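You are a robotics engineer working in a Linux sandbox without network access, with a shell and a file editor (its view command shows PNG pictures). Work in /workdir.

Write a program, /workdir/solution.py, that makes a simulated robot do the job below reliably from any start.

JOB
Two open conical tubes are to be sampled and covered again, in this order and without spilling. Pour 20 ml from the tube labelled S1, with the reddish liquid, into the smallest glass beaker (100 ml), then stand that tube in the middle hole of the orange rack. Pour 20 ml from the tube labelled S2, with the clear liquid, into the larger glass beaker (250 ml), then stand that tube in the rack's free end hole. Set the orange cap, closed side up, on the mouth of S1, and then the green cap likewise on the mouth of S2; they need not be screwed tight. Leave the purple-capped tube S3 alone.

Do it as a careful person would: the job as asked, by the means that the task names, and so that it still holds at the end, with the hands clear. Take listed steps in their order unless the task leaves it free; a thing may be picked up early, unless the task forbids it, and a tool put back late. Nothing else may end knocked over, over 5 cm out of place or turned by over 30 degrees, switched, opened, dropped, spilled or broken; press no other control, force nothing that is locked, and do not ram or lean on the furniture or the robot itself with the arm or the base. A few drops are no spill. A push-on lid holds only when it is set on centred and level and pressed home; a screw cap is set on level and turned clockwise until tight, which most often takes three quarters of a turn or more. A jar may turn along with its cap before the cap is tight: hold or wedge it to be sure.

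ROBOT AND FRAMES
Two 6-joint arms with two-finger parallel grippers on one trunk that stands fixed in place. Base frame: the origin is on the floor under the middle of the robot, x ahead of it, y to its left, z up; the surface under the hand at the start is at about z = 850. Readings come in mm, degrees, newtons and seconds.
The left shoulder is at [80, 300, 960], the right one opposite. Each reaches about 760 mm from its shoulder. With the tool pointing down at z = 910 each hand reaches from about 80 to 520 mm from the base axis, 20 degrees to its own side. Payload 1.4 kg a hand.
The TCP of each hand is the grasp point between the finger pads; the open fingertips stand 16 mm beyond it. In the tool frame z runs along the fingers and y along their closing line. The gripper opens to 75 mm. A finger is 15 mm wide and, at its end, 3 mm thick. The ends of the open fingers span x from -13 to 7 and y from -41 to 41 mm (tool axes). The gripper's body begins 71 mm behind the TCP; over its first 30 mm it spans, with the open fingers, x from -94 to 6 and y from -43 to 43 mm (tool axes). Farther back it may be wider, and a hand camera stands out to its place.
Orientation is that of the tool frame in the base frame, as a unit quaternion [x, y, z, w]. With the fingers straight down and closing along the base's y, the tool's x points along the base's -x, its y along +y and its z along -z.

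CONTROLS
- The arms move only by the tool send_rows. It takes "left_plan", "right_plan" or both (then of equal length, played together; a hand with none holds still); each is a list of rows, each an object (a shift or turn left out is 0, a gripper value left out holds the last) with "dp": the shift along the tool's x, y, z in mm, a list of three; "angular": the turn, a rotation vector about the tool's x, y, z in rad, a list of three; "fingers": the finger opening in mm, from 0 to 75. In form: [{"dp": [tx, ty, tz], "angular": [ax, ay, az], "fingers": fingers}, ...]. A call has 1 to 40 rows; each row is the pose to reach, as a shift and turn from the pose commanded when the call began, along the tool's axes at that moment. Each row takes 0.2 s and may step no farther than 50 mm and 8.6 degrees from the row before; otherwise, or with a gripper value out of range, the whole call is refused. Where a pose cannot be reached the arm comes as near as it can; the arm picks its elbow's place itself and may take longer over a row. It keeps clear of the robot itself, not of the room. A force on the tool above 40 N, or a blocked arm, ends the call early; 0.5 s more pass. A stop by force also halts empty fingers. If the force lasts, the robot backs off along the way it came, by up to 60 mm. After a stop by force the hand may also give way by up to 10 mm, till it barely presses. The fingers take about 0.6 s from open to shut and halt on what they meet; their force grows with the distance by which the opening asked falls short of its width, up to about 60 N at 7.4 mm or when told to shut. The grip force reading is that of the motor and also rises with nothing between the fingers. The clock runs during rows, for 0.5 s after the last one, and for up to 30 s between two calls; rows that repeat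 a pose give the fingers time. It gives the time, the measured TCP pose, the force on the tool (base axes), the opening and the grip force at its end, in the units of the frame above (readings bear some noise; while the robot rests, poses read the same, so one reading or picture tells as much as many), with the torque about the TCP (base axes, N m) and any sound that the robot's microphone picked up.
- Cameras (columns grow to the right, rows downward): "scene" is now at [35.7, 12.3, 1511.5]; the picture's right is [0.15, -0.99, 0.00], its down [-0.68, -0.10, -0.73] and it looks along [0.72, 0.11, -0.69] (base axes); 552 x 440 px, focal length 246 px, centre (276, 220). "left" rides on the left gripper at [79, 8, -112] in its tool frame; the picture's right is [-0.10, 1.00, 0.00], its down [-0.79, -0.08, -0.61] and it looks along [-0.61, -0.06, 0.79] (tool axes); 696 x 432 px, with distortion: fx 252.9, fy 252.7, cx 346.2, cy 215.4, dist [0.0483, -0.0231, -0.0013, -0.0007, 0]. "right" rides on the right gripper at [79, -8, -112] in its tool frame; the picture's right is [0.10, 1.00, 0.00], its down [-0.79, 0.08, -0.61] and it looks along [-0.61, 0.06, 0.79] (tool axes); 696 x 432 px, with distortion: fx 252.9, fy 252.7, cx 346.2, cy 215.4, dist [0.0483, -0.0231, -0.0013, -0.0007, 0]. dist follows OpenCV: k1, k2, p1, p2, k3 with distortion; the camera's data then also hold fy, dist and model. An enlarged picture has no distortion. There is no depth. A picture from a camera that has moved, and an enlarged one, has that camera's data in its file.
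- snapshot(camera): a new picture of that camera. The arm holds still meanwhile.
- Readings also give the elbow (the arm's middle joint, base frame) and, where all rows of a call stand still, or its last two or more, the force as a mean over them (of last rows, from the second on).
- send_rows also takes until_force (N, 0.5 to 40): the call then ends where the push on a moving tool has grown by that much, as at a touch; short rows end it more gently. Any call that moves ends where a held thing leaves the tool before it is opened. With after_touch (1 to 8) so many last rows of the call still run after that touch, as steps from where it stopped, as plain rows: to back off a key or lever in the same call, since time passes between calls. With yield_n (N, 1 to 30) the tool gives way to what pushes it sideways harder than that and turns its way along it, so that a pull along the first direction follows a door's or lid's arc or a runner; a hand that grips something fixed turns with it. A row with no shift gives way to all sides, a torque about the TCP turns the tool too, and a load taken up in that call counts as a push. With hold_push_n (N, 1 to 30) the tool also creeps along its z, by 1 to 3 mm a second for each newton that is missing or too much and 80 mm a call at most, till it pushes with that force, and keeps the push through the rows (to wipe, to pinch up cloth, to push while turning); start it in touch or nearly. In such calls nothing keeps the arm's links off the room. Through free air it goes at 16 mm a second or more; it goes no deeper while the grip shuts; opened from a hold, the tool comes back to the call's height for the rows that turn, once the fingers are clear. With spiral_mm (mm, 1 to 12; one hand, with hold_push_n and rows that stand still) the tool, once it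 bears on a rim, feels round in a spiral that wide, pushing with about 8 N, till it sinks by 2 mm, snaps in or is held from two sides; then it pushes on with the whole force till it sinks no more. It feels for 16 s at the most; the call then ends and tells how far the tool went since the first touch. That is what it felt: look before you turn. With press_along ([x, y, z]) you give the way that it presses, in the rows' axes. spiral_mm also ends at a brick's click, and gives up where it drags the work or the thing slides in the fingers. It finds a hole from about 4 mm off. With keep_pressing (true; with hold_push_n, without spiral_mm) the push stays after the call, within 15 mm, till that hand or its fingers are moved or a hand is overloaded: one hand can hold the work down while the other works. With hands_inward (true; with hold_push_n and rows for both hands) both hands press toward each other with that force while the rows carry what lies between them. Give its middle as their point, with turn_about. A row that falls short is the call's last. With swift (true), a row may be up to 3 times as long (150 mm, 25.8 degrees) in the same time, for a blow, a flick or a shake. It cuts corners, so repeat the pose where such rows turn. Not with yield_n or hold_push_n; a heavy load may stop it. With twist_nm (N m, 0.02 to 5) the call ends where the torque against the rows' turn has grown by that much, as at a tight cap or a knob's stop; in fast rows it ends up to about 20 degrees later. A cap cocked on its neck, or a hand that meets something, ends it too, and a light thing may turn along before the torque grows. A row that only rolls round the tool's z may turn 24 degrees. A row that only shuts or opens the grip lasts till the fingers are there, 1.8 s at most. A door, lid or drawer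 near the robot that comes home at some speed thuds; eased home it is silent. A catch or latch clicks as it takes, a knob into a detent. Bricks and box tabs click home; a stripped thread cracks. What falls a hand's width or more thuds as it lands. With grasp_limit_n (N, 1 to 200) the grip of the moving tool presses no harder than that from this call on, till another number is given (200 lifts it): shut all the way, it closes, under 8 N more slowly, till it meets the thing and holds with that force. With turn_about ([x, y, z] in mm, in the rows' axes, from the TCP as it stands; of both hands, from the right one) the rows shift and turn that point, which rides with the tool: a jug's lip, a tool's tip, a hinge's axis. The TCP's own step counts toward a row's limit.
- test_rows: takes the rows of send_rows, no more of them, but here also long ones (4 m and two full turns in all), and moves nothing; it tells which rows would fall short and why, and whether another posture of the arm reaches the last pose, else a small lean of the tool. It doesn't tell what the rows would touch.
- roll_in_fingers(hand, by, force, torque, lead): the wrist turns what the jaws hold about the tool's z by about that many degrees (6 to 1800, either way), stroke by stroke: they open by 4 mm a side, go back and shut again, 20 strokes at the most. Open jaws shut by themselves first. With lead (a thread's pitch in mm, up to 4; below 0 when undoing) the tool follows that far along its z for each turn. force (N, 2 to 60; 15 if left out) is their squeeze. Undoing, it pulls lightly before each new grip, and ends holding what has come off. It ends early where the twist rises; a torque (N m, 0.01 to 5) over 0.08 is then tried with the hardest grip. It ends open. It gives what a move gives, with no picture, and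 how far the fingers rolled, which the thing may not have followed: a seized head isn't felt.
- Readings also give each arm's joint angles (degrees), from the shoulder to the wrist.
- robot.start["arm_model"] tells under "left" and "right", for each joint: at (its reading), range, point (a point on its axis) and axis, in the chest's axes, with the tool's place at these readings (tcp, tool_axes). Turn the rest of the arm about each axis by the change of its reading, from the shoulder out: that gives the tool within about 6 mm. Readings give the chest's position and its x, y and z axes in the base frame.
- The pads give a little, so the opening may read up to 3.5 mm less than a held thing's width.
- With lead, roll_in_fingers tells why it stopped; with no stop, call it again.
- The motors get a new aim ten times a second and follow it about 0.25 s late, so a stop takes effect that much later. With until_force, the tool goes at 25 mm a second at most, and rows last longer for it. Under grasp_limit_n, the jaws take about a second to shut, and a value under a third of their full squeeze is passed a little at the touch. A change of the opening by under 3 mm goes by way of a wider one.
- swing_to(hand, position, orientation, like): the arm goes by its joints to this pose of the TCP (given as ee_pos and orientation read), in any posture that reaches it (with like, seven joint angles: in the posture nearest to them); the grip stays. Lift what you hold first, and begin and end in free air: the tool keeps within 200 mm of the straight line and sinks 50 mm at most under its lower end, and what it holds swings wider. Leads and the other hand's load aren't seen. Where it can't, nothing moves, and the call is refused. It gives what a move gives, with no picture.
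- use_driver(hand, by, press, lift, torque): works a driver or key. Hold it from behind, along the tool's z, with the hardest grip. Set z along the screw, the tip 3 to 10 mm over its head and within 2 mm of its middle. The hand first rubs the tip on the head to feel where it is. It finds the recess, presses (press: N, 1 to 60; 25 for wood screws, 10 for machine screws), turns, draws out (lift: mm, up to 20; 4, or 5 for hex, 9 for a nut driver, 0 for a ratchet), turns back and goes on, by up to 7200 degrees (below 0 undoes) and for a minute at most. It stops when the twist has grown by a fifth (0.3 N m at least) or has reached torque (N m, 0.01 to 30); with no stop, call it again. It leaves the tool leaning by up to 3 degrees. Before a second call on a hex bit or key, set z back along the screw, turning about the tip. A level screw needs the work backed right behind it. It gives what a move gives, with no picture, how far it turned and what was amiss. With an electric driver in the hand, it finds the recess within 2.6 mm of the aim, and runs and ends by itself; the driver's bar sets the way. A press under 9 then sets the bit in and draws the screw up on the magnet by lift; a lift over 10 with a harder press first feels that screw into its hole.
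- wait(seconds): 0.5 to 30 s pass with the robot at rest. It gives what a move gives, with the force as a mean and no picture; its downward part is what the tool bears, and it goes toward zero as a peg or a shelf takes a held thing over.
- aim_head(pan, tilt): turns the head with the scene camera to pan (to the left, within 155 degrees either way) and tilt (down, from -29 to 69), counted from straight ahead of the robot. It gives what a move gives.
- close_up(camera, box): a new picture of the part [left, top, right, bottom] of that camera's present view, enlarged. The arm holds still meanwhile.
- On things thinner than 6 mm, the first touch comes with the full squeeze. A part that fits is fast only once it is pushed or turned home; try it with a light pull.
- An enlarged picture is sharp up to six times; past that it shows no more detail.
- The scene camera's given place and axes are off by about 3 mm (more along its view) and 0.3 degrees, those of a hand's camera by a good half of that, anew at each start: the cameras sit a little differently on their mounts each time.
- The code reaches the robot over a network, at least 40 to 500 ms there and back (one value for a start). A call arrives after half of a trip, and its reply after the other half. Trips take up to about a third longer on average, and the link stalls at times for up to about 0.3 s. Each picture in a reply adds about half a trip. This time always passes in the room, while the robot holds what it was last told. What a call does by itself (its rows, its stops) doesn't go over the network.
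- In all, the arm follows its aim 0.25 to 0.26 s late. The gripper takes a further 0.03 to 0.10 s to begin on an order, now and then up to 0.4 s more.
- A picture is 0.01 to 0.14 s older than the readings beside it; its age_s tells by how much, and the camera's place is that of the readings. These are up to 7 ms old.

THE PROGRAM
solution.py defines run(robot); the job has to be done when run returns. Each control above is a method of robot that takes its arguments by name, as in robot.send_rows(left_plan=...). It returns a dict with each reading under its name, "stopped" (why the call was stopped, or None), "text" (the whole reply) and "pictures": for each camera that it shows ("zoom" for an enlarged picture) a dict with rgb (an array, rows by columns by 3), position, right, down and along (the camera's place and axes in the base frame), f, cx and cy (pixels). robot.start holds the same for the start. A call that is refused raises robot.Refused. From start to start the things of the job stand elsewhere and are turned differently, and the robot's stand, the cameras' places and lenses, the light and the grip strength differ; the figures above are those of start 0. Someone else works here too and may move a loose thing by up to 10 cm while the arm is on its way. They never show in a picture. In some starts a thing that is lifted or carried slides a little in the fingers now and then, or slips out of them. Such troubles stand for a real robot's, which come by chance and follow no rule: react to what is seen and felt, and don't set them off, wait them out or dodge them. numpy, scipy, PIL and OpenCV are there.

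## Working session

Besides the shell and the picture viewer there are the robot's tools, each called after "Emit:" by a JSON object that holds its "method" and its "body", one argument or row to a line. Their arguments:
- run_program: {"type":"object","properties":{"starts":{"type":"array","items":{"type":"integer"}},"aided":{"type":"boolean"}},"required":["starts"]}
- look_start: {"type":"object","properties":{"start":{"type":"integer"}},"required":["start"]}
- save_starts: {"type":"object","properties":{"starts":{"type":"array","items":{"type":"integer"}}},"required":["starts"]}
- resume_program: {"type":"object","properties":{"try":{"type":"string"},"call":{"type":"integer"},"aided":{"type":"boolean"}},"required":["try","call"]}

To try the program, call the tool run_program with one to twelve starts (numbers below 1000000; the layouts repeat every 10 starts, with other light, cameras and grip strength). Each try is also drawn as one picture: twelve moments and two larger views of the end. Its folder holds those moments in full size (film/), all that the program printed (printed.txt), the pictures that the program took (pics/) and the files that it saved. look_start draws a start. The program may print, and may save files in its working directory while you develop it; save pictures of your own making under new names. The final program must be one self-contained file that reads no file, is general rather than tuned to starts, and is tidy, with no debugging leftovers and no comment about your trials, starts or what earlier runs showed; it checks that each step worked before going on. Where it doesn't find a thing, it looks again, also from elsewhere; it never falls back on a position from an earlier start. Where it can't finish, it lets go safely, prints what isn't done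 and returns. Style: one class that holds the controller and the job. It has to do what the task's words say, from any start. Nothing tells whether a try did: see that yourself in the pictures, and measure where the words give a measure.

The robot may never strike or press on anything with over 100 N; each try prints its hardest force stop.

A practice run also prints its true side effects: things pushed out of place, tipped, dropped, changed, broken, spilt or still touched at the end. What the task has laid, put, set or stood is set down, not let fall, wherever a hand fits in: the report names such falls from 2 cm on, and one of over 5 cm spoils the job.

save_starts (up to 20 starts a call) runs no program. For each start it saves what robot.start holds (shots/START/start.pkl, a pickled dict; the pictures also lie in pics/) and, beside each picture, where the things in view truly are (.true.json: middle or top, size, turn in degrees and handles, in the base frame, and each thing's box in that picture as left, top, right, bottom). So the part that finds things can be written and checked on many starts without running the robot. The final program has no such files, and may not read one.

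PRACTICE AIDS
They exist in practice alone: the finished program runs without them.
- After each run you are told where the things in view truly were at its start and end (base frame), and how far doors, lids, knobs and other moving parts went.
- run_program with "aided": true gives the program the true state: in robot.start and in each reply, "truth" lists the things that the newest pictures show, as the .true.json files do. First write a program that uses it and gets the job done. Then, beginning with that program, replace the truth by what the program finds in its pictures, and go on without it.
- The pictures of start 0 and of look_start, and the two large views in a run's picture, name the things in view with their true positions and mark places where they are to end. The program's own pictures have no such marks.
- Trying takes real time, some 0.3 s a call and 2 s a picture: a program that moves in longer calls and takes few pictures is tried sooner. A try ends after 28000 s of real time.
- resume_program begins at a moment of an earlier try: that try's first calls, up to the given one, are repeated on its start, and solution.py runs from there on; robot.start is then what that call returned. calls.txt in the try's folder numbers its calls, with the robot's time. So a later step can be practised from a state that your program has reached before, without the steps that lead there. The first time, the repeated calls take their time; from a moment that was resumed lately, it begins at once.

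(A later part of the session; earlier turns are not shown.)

```bash
cd /workdir && ls && cat b.sh && wc -l dev/p*.py dev/dbg.py && free -m && du -sh runs /tmp 2>/dev/null
```

```text
b.sh
build.sh
dev
old
pics
runs
shots
solution.py
start0
tmp
#!/bin/bash
./build.sh p1_geom.py p2_vision.py p2c_glass.py p2b_plan.py p3_arm.py p4_plan.py p5_job.py "$@"; python3 -c "import solution"
  166 dev/p1_geom.py
  191 dev/p2_vision.py
  115 dev/p2b_plan.py
  210 dev/p2c_glass.py
  286 dev/p3_arm.py
   82 dev/p4_plan.py
  404 dev/p5_job.py
  111 dev/dbg.py
 1565 total
               total        used        free      shared  buff/cache   available
Mem:            3984         348        2925          13         948        3636
Swap:              0           0           0
11G	runs
537M	/tmp
```

```bash
cd /workdir && cat dev/dbg.py
```

```text
# ======================= development only =======================
import pickle, sys, traceback
np.set_printoptions(precision=1,suppress=True,linewidth=170)
TUBE_GRIP,CAP_GRIP=TUBE_GRIPS[0],CAP_GRIPS[0]; OUT=open('log.txt','w',buffering=1)
LOG=[]; MOVES=[]; J=[None]; VERB=[True]
def say(*a):
    if VERB[0]: print(f"{J[0].reading['time']:.0f}",*a,file=OUT)
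class Spy:
    def __init__(s,r): s.r=r; s.start=r.start; s.truth=r.start.get('truth'); s.Refused=r.Refused; s.n=0
    def __getattr__(s,k):
        f=getattr(s.r,k)
        def g(**kw):
            s.n+=1; o=f(**kw); s.truth=o.get('truth',s.truth)
            if o.get('stopped') or 'ound' in o.get('text',''): print('   !!',s.n,k,o.get('stopped'),[l for l in o['text'].split('\n') if 'ound' in l])
            if k=='wait' and s.truth:
                j=J[0]; j.reading=o
                for h in SIDE:
                    if j.arms[h].load in HOLES: F=j.tool(h)@j.arms[h].hold; j.look(h); say('tipped',f'{lean(F):.1f}',*off(SHAPES['S1'],F))
            return o
        return g
def stack(): return '/'.join(f.name for f in traceback.extract_stack() if hasattr(Job,f.name) and f.name not in('run','look'))
_look=Job.look
def look(j,camera,around=None,margin=.2,tag=None):
    v=_look(j,camera,around,margin); v.call=j.robot.n
    LOG.append(dict(tag=tag or stack(),cam=camera,zoom=around is not None,view=v,model=v.frame,call=j.robot.n,time=j.reading['time'],truth=j.robot.truth,
        tool={h:j.tool(h) for h in SIDE},hold={h:j.arms[h].hold for h in SIDE},load={h:j.arms[h].load for h in SIDE},rack=j.rack,loose=dict(j.loose),fits=[]))
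    for e in LOG[:-8]: 
        if e['view'] is not None and not any(e['view'] is w for w in [*j.views.values(),*sum(j.seen.values(),[])]): e['view'].rgb=None; e['view'].blurs={}
    return v
Job.look=look
_play=Job.play
def play(j,h,aims,*a,**k):
    try: _play(j,h,aims,*a,**k)
    finally: MOVES.append(dict(call=j.robot.n,hand=h,aims=np.array(aims),q=j.joints(h),slack=j.arms[h].slack,tool=j.tool(h),errors=j.arms[h].errors,force=j.reading[h+'_wrist_force'],width=j.reading[h+'_grip_width'],tag=stack()))
Job.play=play
def near(p,name=None):
    c=[t for t in (J[0].robot.truth or []) if 'centre' in t and t['name'] in ((name,) if name else ('sample tube','beaker','tube cap'))]
    return min(c,key=lambda t:np.linalg.norm(np.array(t['centre'])-p)) if c else None
def off(shape,frame):
    p=carry(frame,[0,0,shape.height/2]); t=near(p,'sample tube' if shape.height>100 else 'beaker' if shape.height>50 else 'tube cap')
    return (p-t['centre'],t['tilt']) if t else ('','')
def sname(shape): return next((k for k,v in SHAPES.items() if v is shape),'top' if shape is TUBE_TOP else 'ends' if shape is TUBE_ENDS else 'purple')
def entry(v): return next(e for e in LOG[::-1] if e['call']==v.call)
def keep(views,shape,F,sc,guess=None):
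    for v in views: e=entry(v); e['fits'].append(dict(name=sname(shape),calls=[v.call],guess=guess,frame=e['view'].frame@inverse(v.frame)@F,score=sc))
def err(shape,F): return ['err',*off(shape,F)] if J[0].robot.truth else []
_home=home_in; _held=fit_held; _foot=fit_foot; _swing=fit_swing; LAST=[None]; NOTE=[]
def home_in(views,shape,frame,ways,reach):
    views=list(views); F,sc=_home(views,shape,frame,ways,reach); who=sys._getframe(1).f_code.co_name; LAST[0]=F
    if who not in('<genexpr>','<lambda>','<listcomp>','fit_held','search','fit_foot','fit_swing'):
        keep(views,shape,F,sc,frame); d=to_step(inverse(frame)@F)[:max(2,len(ways))]
        if who=='see_load': NOTE.append(f'top {sc:.2f} {d}')
        elif (entry(views[0])['cam']!='scene' and who!='inspect' and 'beaker' not in sname(shape)) or sc<.3 or np.abs(d[:2]).max()>6: say(views[0].call,who,entry(views[0])['cam'][0],sname(shape),f'{sc:.2f}','d',d,*err(shape,F))
    return F,sc
def fit_held(views,shape,frame):
    views=list(views); F,sc=_held(views,shape,frame); keep(views,shape,F,sc,frame); NOTE[:]=[f'{views[0].call} {sname(shape)[:6]} {sc:.2f} d {to_step(inverse(frame)@F)[:5]} lean {lean(F):.1f}']; return F,sc
def fit_swing(view,tube):
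    S,sc=_swing(view,tube); keep([view],TUBE_ENDS,LAST[0],sc); NOTE[:]=[f'swing {sc:.2f}']; return S,sc
def fit_foot(views,tube):
    F,sc=_foot(views,tube); keep(views,TUBE_ENDS,F,sc)
    if len(views)>1: say(views[0].call,'HOLD',f'{sc:.2f}',to_step(inverse(TUBE_GRIP.hold)@F)[[0,1,2,4]],*NOTE)
    else: NOTE[:]=[f'{sc:.2f} {sight_ways(views[0],tube)@to_step(inverse(tube)@F)}']
    return F,sc
_vol=volume
def volume(views,sf,lo,hi):
    r=_vol(views,sf,lo,hi); lv=(r or 0)/ML_PER_MM
    sc=np.mean([match(v,sf,v.found@pose([lv*Z],np.eye(3)-np.outer(Z,v.found[2,:3]/v.found[2,2]-Z)),.5) for v in views])
    say('LEVEL',[v.call for v in views],f'{lv:.1f} {sc:.2f}',*[f'{(_vol([v],sf,lo,hi) or 0)/ML_PER_MM:.1f}' for v in views])
    for v in views: v.level=lv
    return r
_fit=fit_rack
def fit_rack(view,guess,spread,reach):
    f=_fit(view,guess,spread,reach); who=sys._getframe(1).f_code.co_name
    entry(view)['rackfit']=f and f.frame
    if f is None or (who=='rack_views' and f.share<.45) or (who=='find_rack' and len(LOG)>3 and np.abs(to_step(inverse(guess)@f.frame)).max()>1): say(view.call,who,f and (f.count,round(f.share,2)),f and to_step(inverse(guess)@f.frame))
    return f
def wrap(name,show):
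    f=getattr(Job,name)
    def g(j,*a,**k):
        r=f(j,*a,**k); show(j,r,*a,**k); return r
    setattr(Job,name,g)
def save(j):
    import copy
    S=copy.deepcopy({k:v for k,v in vars(j).items() if k not in('robot','reading')}); S['n']=j.robot.n
    for v in [*S['views'].values(),*sum(S['seen'].values(),[])]: v.blurs={}
    pickle.dump(S,open(f'job_{j.robot.n}.pkl','wb'))
def restore(robot,path):
    j=Job.__new__(Job); vars(j).update(pickle.load(open(path,'rb'))); j.robot=Spy(robot); j.reading=robot.start; J[0]=j
    for a in j.arms.values(): a.grip=CAP_GRIP if a.load and 'cap' in a.load else TUBE_GRIP
    return j
wrap('calibrate',lambda j,r,h:say('calib',h,len(j.arms[h].sightings),j.arms[h].errors))
wrap('take',lambda j,r,h,n,g,T:(say(j.robot.n,'take',h,n,r,j.reading[h+'_grip_width'],j.reading[h+'_grasp_force']),save(j)))
wrap('pour',lambda j,r,h,b,e:say(f'POUR {b+e/2.3:.1f} portion {e:.1f} reached {lean(r@j.arms[[k for k in SIDE if j.arms[k].load][0]].hold):.1f}'))
wrap('see_load',lambda j,r,h,n:say(' ',*NOTE,'miss',r))
wrap('lower_tube',lambda j,r,h,n:say('LOWER',r,f'{j.height_over(h,place(j.hole(n))):.1f}',j.reading[h+'_wrist_force']))
wrap('lower_cap',lambda j,r,h,n:say('CAP',r))
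wrap('inspect',lambda j,r,n,s,z:say('INSPECT',n,r[1],r[0] is not None and f'{place(r[0])-place(j.hole(n))-z*Z} {lean(r[0]):.1f}'))
_init=Trouble.__init__
def tinit(s,*a): _init(s,*a); say('TROUBLE',*a); print('TROUBLE',*a)
Trouble.__init__=tinit
wrap('plan_pick',lambda j,r,n,p:say('pick plan',n,p,f'{r[0]:.0f}',r[1],r[2].opening))
wrap('plan_pour',lambda j,r,*a:say('pour plan',f'{r[0]:.0f}',r[1][0],f'{r[1][2]:.0f}',r[1][3]))
def dump():
    for e in LOG: e['view'].rgb=None; e['view'].blurs={}
    pickle.dump(LOG,open('log.pkl','wb')); pickle.dump(MOVES,open('moves.pkl','wb'))
def run(robot):
    j=J[0]=Job(Spy(robot))
    try: j.run()
    finally: say('calls',j.robot.n); dump()
```

```bash
cd /workdir && cat dev/p5_job.py
```

```text
    # ------------------------------------------------------------ picking up

    def hand_with(self, name):
        """The hand that holds a thing, which is picked up from the bench if neither does."""
        for hand, arm in self.arms.items():
            if arm.load == name:
                return hand
        doubted = np.full(3, np.inf)
        for _ in range(4):
            self.survey(name)
            point = self.origins[name] = place(self.loose[name])
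            worth, hand, grip, tool = self.plan_pick(name, point)
            if worth < -2:
                raise Trouble(f"there is no room to take {name}")
            sure, doubted = np.linalg.norm(point - doubted) < 3, point
            tool = self.close_in(hand, name, grip, tool, sure)
            if tool is not None and self.take(hand, name, grip, tool):
                return hand
            self.park(hand)
        raise Trouble(f"{name} could not be picked up")

    def close_in(self, hand, name, grip, tool, sure):
        """Brings the open fingers down round a thing, guided by their camera. Gives the pose aimed at.

        Gives None if the thing is no longer seen there, unless the head's camera has made sure of it.
        """
        peek = self.plan_peek(hand, place(self.loose[name]) * [1, 1, 0] + BENCH * Z, yaw_of(tool))
        self.move(hand, raised(peek), fingers=grip.opening)
        self.move(hand, peek, 20)
        view = self.spot(hand, name, tool @ grip.hold, grip.ways, 12, 0.55)
        if view:
            tool = view.found @ inverse(grip.hold)
            self.seen[name].append(view)
        elif not sure:
            return None
        self.move(hand, raised(tool, grip.travel), 20)
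        for height in grip.looks:
            self.move(hand, shifted(tool, height * Z), 14)
            thing = tool @ grip.hold
            view = self.spot(hand, name, thing, SHIFT, 5, 0.5)
            if view:
                tool = thing @ pose(grip.trust * place(inverse(thing) @ view.found)) @ inverse(grip.hold)
            elif not sure:
                return None
        self.move(hand, tool, 6)
        self.settle(hand, tool)
        return tool

    def take(self, hand, name, grip, tool):
        """Shuts the fingers on a thing and lifts it. Tells whether it was between them."""
        arm = self.arms[hand]
        meant = self.tool(hand) @ grip.hold
        standing = pose(place(tool @ grip.hold), upright(meant)[:3, :3])
        arm.hold, arm.grip = grip.hold @ from_step(to_step(inverse(meant) @ standing) * UNPINCHED), grip
        self.set_fingers(hand, 0, grasp_limit_n=grip.force)
        self.set_fingers(hand, None)
        if not self.holds(hand, name):
            self.set_fingers(hand, grip.opening)
            return False
        arm.load = name
        self.loose.pop(name, None)
        self.move(hand, shifted(self.tool(hand), 12 * Z), 3)
        self.rise(hand, 12)
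        return True

    def let_go(self, hand):
        """Opens the fingers by stages, so that neither takes the thing along, and goes up."""
        arm = self.arms[hand]
        width, arm.load = 2 * SHAPES[arm.load].radius, None
        for more in (4, 10, RELEASE):
            self.set_fingers(hand, width + more)
        self.rise(hand, 10)

    def put_back(self, hand):
        """Stands what a hand holds where it was taken from."""
        arm = self.arms[hand]
        opening = 2 * SHAPES[arm.load].radius + RELEASE
        worth, tool = self.plan_reach(hand, self.origins[arm.load], arm.hold, opening, [])
        if worth < -2:
            raise Trouble(f"there is no room to put {arm.load} back")
        self.move(hand, raised(tool, arm.grip.travel), 20)
        self.move(hand, shifted(tool, 15 * Z), 12)
        self.move(hand, tool, 3)
        self.let_go(hand)
        self.park(hand)

    def take_anew(self, hand, mm):
        """Puts a tube back, to be picked up again, if it has slid in the fingers by more than so much."""
        if change(self.arms[hand].grip.hold, self.arms[hand].hold) > mm:
            self.put_back(hand)
            raise Trouble("the tube slides in the fingers")

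    def check_hold(self, hand):
        """Sees how the tube now sits in the fingers. Gives the hand's pictures, each with the tube's pose as found.

        The hand's camera has it before the bare bench at two leans, and the head's camera sees it from the side.
        """
        arm, side, views = self.arms[hand], SIDE[hand], []
        aside, mount = place(self.rack)[1] + 335 * side, self.mount(hand, arm.errors)
        self.rise(hand)
        for camera, y, z, yaw, pitch in ((hand, aside, TRAVEL, 0, 54), (hand, aside, TRAVEL - 35, 0, 75),
                                         ("scene", 0.75 * aside, TRAVEL, -20 * side, 56)):
            self.move(hand, pose((400, y, z), heading(yaw, pitch)), 20)
            tube = self.tool(hand) @ arm.hold
            views.append(self.look(camera, extent(TUBE_ENDS, tube), 0.3))
        swing, plain = fit_swing(views.pop(), tube)
        hold, score = fit_foot([SimpleNamespace(**{**vars(view), "frame": mount}) for view in views], arm.hold @ swing)
        if min(score, plain) < 0.4:
            raise Trouble(f"{arm.load} is not to be made out between the fingers")
        arm.hold = hold
        for view in views:
            view.found = view.frame @ inverse(mount) @ hold
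        return views

    # ------------------------------------------------------------ pouring

    def lean_over(self, hand, beaker, way):
        """Brings the tube, tipped short of running, over a beaker that is seen there. Gives the way of pouring."""
        arm, doubted = self.arms[hand], np.full(3, np.inf)
        for _ in range(5):
            fresh, sure = way is None, False
            if fresh:
                self.park(hand)
                self.survey(beaker)
                worth, way = self.plan_pour(hand, arm.load, beaker, arm.hold)
                self.take_anew(hand, 16 if worth > 4 else 5)
                if worth < -12:
                    raise Trouble(f"there is no room to pour into the {beaker}")
                sure, doubted = np.linalg.norm(place(self.loose[beaker]) - doubted) < 3, place(self.loose[beaker])
            self.move(hand, pouring_poses(arm.hold, *way, [0])[0], 20)
            arm.way = way
            self.tip(hand, 0, READY_TILT, 4)
            foot = pose(way[0] * [1, 1, 0] + BENCH * Z)
            view = self.spot(hand, beaker, foot, SLIDE, 12 if fresh else 4, 0.15)
            if view and fresh:
                arm.way = way[0] + place(view.found) - place(foot), *way[1:]
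            if view or sure:
                return arm.way
            way = None
        raise Trouble(f"the {beaker} does not stay in place")

    def pour(self, hand, brim, portion):
        """Tips the tube slowly past its brim to let out so many ml. Gives the tool's pose that this amounts to."""
        arm, end = self.arms[hand], brim + portion / ML_PER_DEGREE
        self.tip(hand, READY_TILT, brim - 3, 2)
        if portion > DAB:
            self.tip(hand, brim - 3, end, 0.4)
            self.reading = self.robot.wait(seconds=2.5)
            reached = self.tool(hand)
            self.tip(hand, end, READY_TILT, 4)
            return reached
        down, back = np.arange(end + CLING, brim - 3, -0.4)[::-1], np.arange(end + CLING, READY_TILT, -2)
        self.follow(hand, pouring_poses(arm.hold, *arm.way, [*down, *back]))
        return pouring_poses(arm.hold, *arm.way, [end])[0]

    def dispense(self, name, beaker):
        """Pours most of what the dose lacks and reads the level, again and again, learning the tube's brim."""
        hand, surface = self.hand_with(name), SHAPES[name].surface
        arm, views, way, bias = self.arms[hand], self.check_hold(hand), None, 0
        if name in self.full:
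            left = volume(views, surface, 11, self.full[name] + 1) or self.full[name]
        else:
            left = volume(self.seen[name], surface, 30, 55) or volume(views, surface, 30, 55)
        if not left:
            self.put_back(hand)
            raise Trouble(f"the level in {name} is not to be read")
        full = self.full.setdefault(name, left)
        for attempt in range(12):
            missing, before, hold = DOSE - (full - left), left, arm.hold
            if missing < 0.9 + 0.1 * attempt:
                print(f"{full - left:.1f} ml of {name} are in the {beaker}.")
                return
            way, portion = self.lean_over(hand, beaker, way), 0.7 * missing
            tool = self.pour(hand, brim_tilt(before) + bias, portion)
            read = volume(self.check_hold(hand), surface, 11, full + 1)
            left = read or before
            # A tube that has swung in the fingers ran out at a tilt between those that its two holds give.
            least, most = sorted(lean(tool @ held) - brim_tilt(left) for held in (hold, arm.hold))
            if read is None:        # the level is still behind the label
                bias += 0.4
            elif abs(before - left) < 0.5:
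                bias = max(bias, least + 0.3 - CLING * (portion > DAB))
            else:
                bias = np.clip(bias, least, most)
            if change(hold, arm.hold) > 4 or not self.reaches(hand, pouring_poses(arm.hold, *way, TILTS), 1):
                way = None
        raise Trouble(f"too little runs out of {name}")

    # ------------------------------------------------------------ setting down, watched by both hands

    def rack_views(self, around):
        """Enlarged pictures from both hands, with the cameras' poses taken from the rack; None if it has moved."""
        views = {}
        for hand in SIDE:
            wide = self.look(hand)
            fit = fit_rack(wide, self.rack, [6, 6, 3, 0.7, 0.7, 1.5], 14)
            if not fit or np.linalg.norm(place(fit.frame) - place(self.rack)) > 12:
                return None
            views[hand] = self.look(hand, around)
            views[hand].frame = self.rack @ inverse(fit.frame) @ wide.frame
        return views

    def opening(self, name, tube):
        """Where a tube enters its hole or, once it stands there, where its mouth is."""
        return carry(tube, (TUBE_HEIGHT if name in self.racked else RACK_TOP - RACK_FLOOR) * Z)

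    def see_load(self, hand, name):
        """How far the load's foot is from the opening for the tube name; None if something is out of place."""
        arm, tube = self.arms[hand], self.hole(name)
        shape = SHAPES[arm.load]
        views = self.rack_views(np.vstack([extent(shape, self.tool(hand) @ arm.hold), carry(tube, 45 * Z)]))
        if not views:
            return None
        own = views[hand].frame @ inverse(self.mount(hand, arm.errors))
        frame, score = fit_held(views.values(), shape, own @ arm.hold)
        if name in self.racked:
            tube, plain = home_in(views.values(), TUBE_TOP, tube, SLIDE, 4)
            score = min(score, plain)
        if score < 0.3:
            return None
        arm.hold = inverse(own) @ frame
        return place(frame) - self.opening(name, tube)

    def tool_for(self, hand, point, entry=np.eye(4)):
        """The tool's pose, facing as it does now, that has its load upright on a point, or so much off that."""
        hold = self.arms[hand].hold
        return pose(point, upright(self.tool(hand) @ hold)[:3, :3]) @ entry @ inverse(hold)

    def line_up(self, hand, name, depth):
        """Brings the load over the opening for the tube name, facing so that there is room to go some depth lower.

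        Gives the opening's place, or None if something is not where it should be.
        """
        arm, other = self.arms[hand], OTHER[hand]
        goal, entry = self.opening(name, self.hole(name)), arm.grip.entry
        worth, tool = self.plan_reach(hand, goal, arm.hold, 2 * SHAPES[arm.load].radius + RELEASE, [name],
                                      entry, depth, -SIDE[hand] * np.arange(-25, 41, 5.0))
        if worth < -2:
            raise Trouble(f"there is no room to set {arm.load} down")
        self.move(hand, raised(tool, arm.grip.travel), 20)
        self.move(other, self.plan_watch(other, goal, yaw_of(tool) + 90 * SIDE[hand]), fingers=75)
        for look, height in enumerate((23, 0, 0, 0, 0)):
            tool = self.tool_for(hand, goal + height * Z, entry)
            if look < 2:
                self.move(hand, tool, 8)
            if look > 0:
                self.settle(hand, tool, place(arm.hold), 0.55)
            miss = self.see_load(hand, name)
            if miss is None:
                return None
            goal = place(self.tool(hand) @ arm.hold) - miss
            off = place(self.tool_for(hand, goal, entry) @ arm.hold) - goal - miss
            if look > 0 and np.linalg.norm(off[:2]) < 0.7 + 0.15 * look:
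                break
        return goal

    def height_over(self, hand, point):
        return place(self.tool(hand) @ self.arms[hand].hold)[2] - point[2]

    def hook(self, hand, opening):
        """Dips the tilted load's low edge past the rim of an opening, draws it into line, and levels it."""
        arm = self.arms[hand]
        self.dip(hand, place(arm.hold), self.height_over(hand, opening) + 0.4 * arm.grip.sink)
        self.move(hand, self.tool_for(hand, opening, pose((0.7, 0, -0.4 * arm.grip.sink), arm.grip.entry[:3, :3])), 0.7)
        self.move(hand, self.tool_for(hand, opening - arm.grip.sink * Z), 1, 1.5)

    def lower_tube(self, hand, name):
        """Lowers a tube into its hole, to the floor or as far as the fingertips allow. Tells whether it went in."""
        def depth():
            return min(RACK_TOP - RACK_FLOOR + 1, carry(inverse(self.arms[hand].hold), FINGERTIP)[2] - 1.5)

        hole = self.line_up(hand, name, depth() - 3)
        if hole is None:
            return False
        self.hook(hand, hole)
        if self.height_over(hand, hole) > -4:
            return False
        self.move(hand, self.tool_for(hand, hole - depth() * Z), 5)
        return self.height_over(hand, hole) < 5 - depth()

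    def lower_cap(self, hand, name):
        """Lowers a cap over a tube's rim. Tells whether it is seen to have gone on."""
        for _ in range(4):
            mouth = self.line_up(hand, name, 3)
            if mouth is None:
                return False
            self.hook(hand, mouth)
            miss = self.see_load(hand, name)
            if self.height_over(hand, mouth) < -1 if miss is None else miss[2] < -0.7:
                return True
            self.rise(hand, 5)
        return False

    def inspect(self, name, shape, height):
        """Sees with both hands how a thing sits at some height over a tube's hole; if in doubt, from other sides too.

        Gives its pose, or None, and whether it is down and level.
        """
        found = None
        for yaw in (45, 60, 35):
            self.find_rack()
            meant = shifted(self.hole(name), height * Z)
            for hand in SIDE:
                self.move(hand, self.plan_watch(hand, place(meant), -yaw * SIDE[hand]), 20, fingers=75)
            views = self.rack_views(np.vstack([extent(shape, meant), carry(self.hole(name), 45 * Z)]))
            self.withdraw()
            frame, score = home_in(views.values(), shape, meant, FREE, 4) if views else (None, 0)
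            if score > 0.3:
                found = frame
                if place(found)[2] < place(meant)[2] + 2.5 and lean(found) < 8:
                    return found, True
        return found, False

    def stand_in_rack(self, name):
        if name not in self.racked:
            hand = self.hand_with(name)
            self.survey()
            self.take_anew(hand, 16)
            if not self.lower_tube(hand, name):
                self.withdraw()
                self.check_hold(hand)
                raise Trouble(f"{name} does not go into the rack")
            self.racked.add(name)
            self.let_go(hand)
            self.withdraw()
        if self.inspect(name, TUBE_TOP, 0)[0] is None:
            self.racked.remove(name)
            raise Trouble(f"{name} is not seen standing in the rack")

    def cover(self, name, cap):
        """Sets a cap on a tube, unless that has been done, and sees how it sits. One that is cocked is lifted off."""
        if cap not in self.capped:
            hand = self.hand_with(cap)
            if not self.lower_cap(hand, name):
                raise Trouble(f"the {cap} does not go onto {name}")
            self.capped[cap] = hand
            self.let_go(hand)
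            self.withdraw()
        found, seated = self.inspect(name, SHAPES[cap], TUBE_HEIGHT - 4)
        if seated:
            return
        hand, grip = self.capped.pop(cap), CAP_GRIPS[0]
        if found is not None:
            _, tool = self.plan_reach(hand, place(found), grip.hold, grip.opening, [name])
            self.move(hand, raised(tool, grip.travel), fingers=grip.opening)
            self.move(hand, tool, 5)
            self.settle(hand, tool)
            self.take(hand, cap, grip, tool)
        raise Trouble(f"the {cap} does not sit on {name}")

    # ------------------------------------------------------------ the job

    def get_ready(self):
        for hand in SIDE:
            self.move(hand, shifted(self.tool(hand), 70 * Z))
            self.move(hand, pose((345, 340 * SIDE[hand], TRAVEL), heading(0, 56)))
        self.reading = self.robot.aim_head(pan=0, tilt=48)
        self.find_rack()
        for hand in SIDE:
            self.calibrate(hand)

    def persist(self, step, *things):
        """Does a step of the job. After a trouble it clears the view, looks round and begins that step again."""
        for _ in range(5):
            try:
                return step(*things)
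            except (Trouble, self.robot.Refused) as trouble:
                print(f"Once more, since {trouble}.")
                self.withdraw()
                self.survey()
        return step(*things)

    def give_up(self):
        """Puts back what a hand still holds, and takes the hands out of the way."""
        for hand, arm in self.arms.items():
            try:
                self.park(hand)
                if arm.load:
                    self.put_back(hand)
            except (Trouble, self.robot.Refused) as trouble:
                print(f"The {hand} hand stays where it is: {trouble}.")

    def run(self):
        steps = [("pour 20 ml from S1 into the small beaker", self.dispense, "S1", "small beaker"),
                 ("stand S1 in the middle hole", self.stand_in_rack, "S1"),
                 ("pour 20 ml from S2 into the large beaker", self.dispense, "S2", "large beaker"),
                 ("stand S2 in the free end hole", self.stand_in_rack, "S2"),
                 ("set the orange cap on S1", self.cover, "S1", "orange cap"),
                 ("set the green cap on S2", self.cover, "S2", "green cap"),
                 ("make sure that S1 has stayed covered", self.cover, "S1", "orange cap")]
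        try:
            self.get_ready()
            while steps:
                self.persist(*steps[0][1:])
                steps.pop(0)
            print("Both tubes are sampled, in the rack and covered.")
        except (Trouble, self.robot.Refused) as trouble:
            self.give_up()
            print(f"Stopped: {trouble}. Not done: {'; '.join(step[0] for step in steps)}.")


def run(robot):
    Job(robot).run()
```

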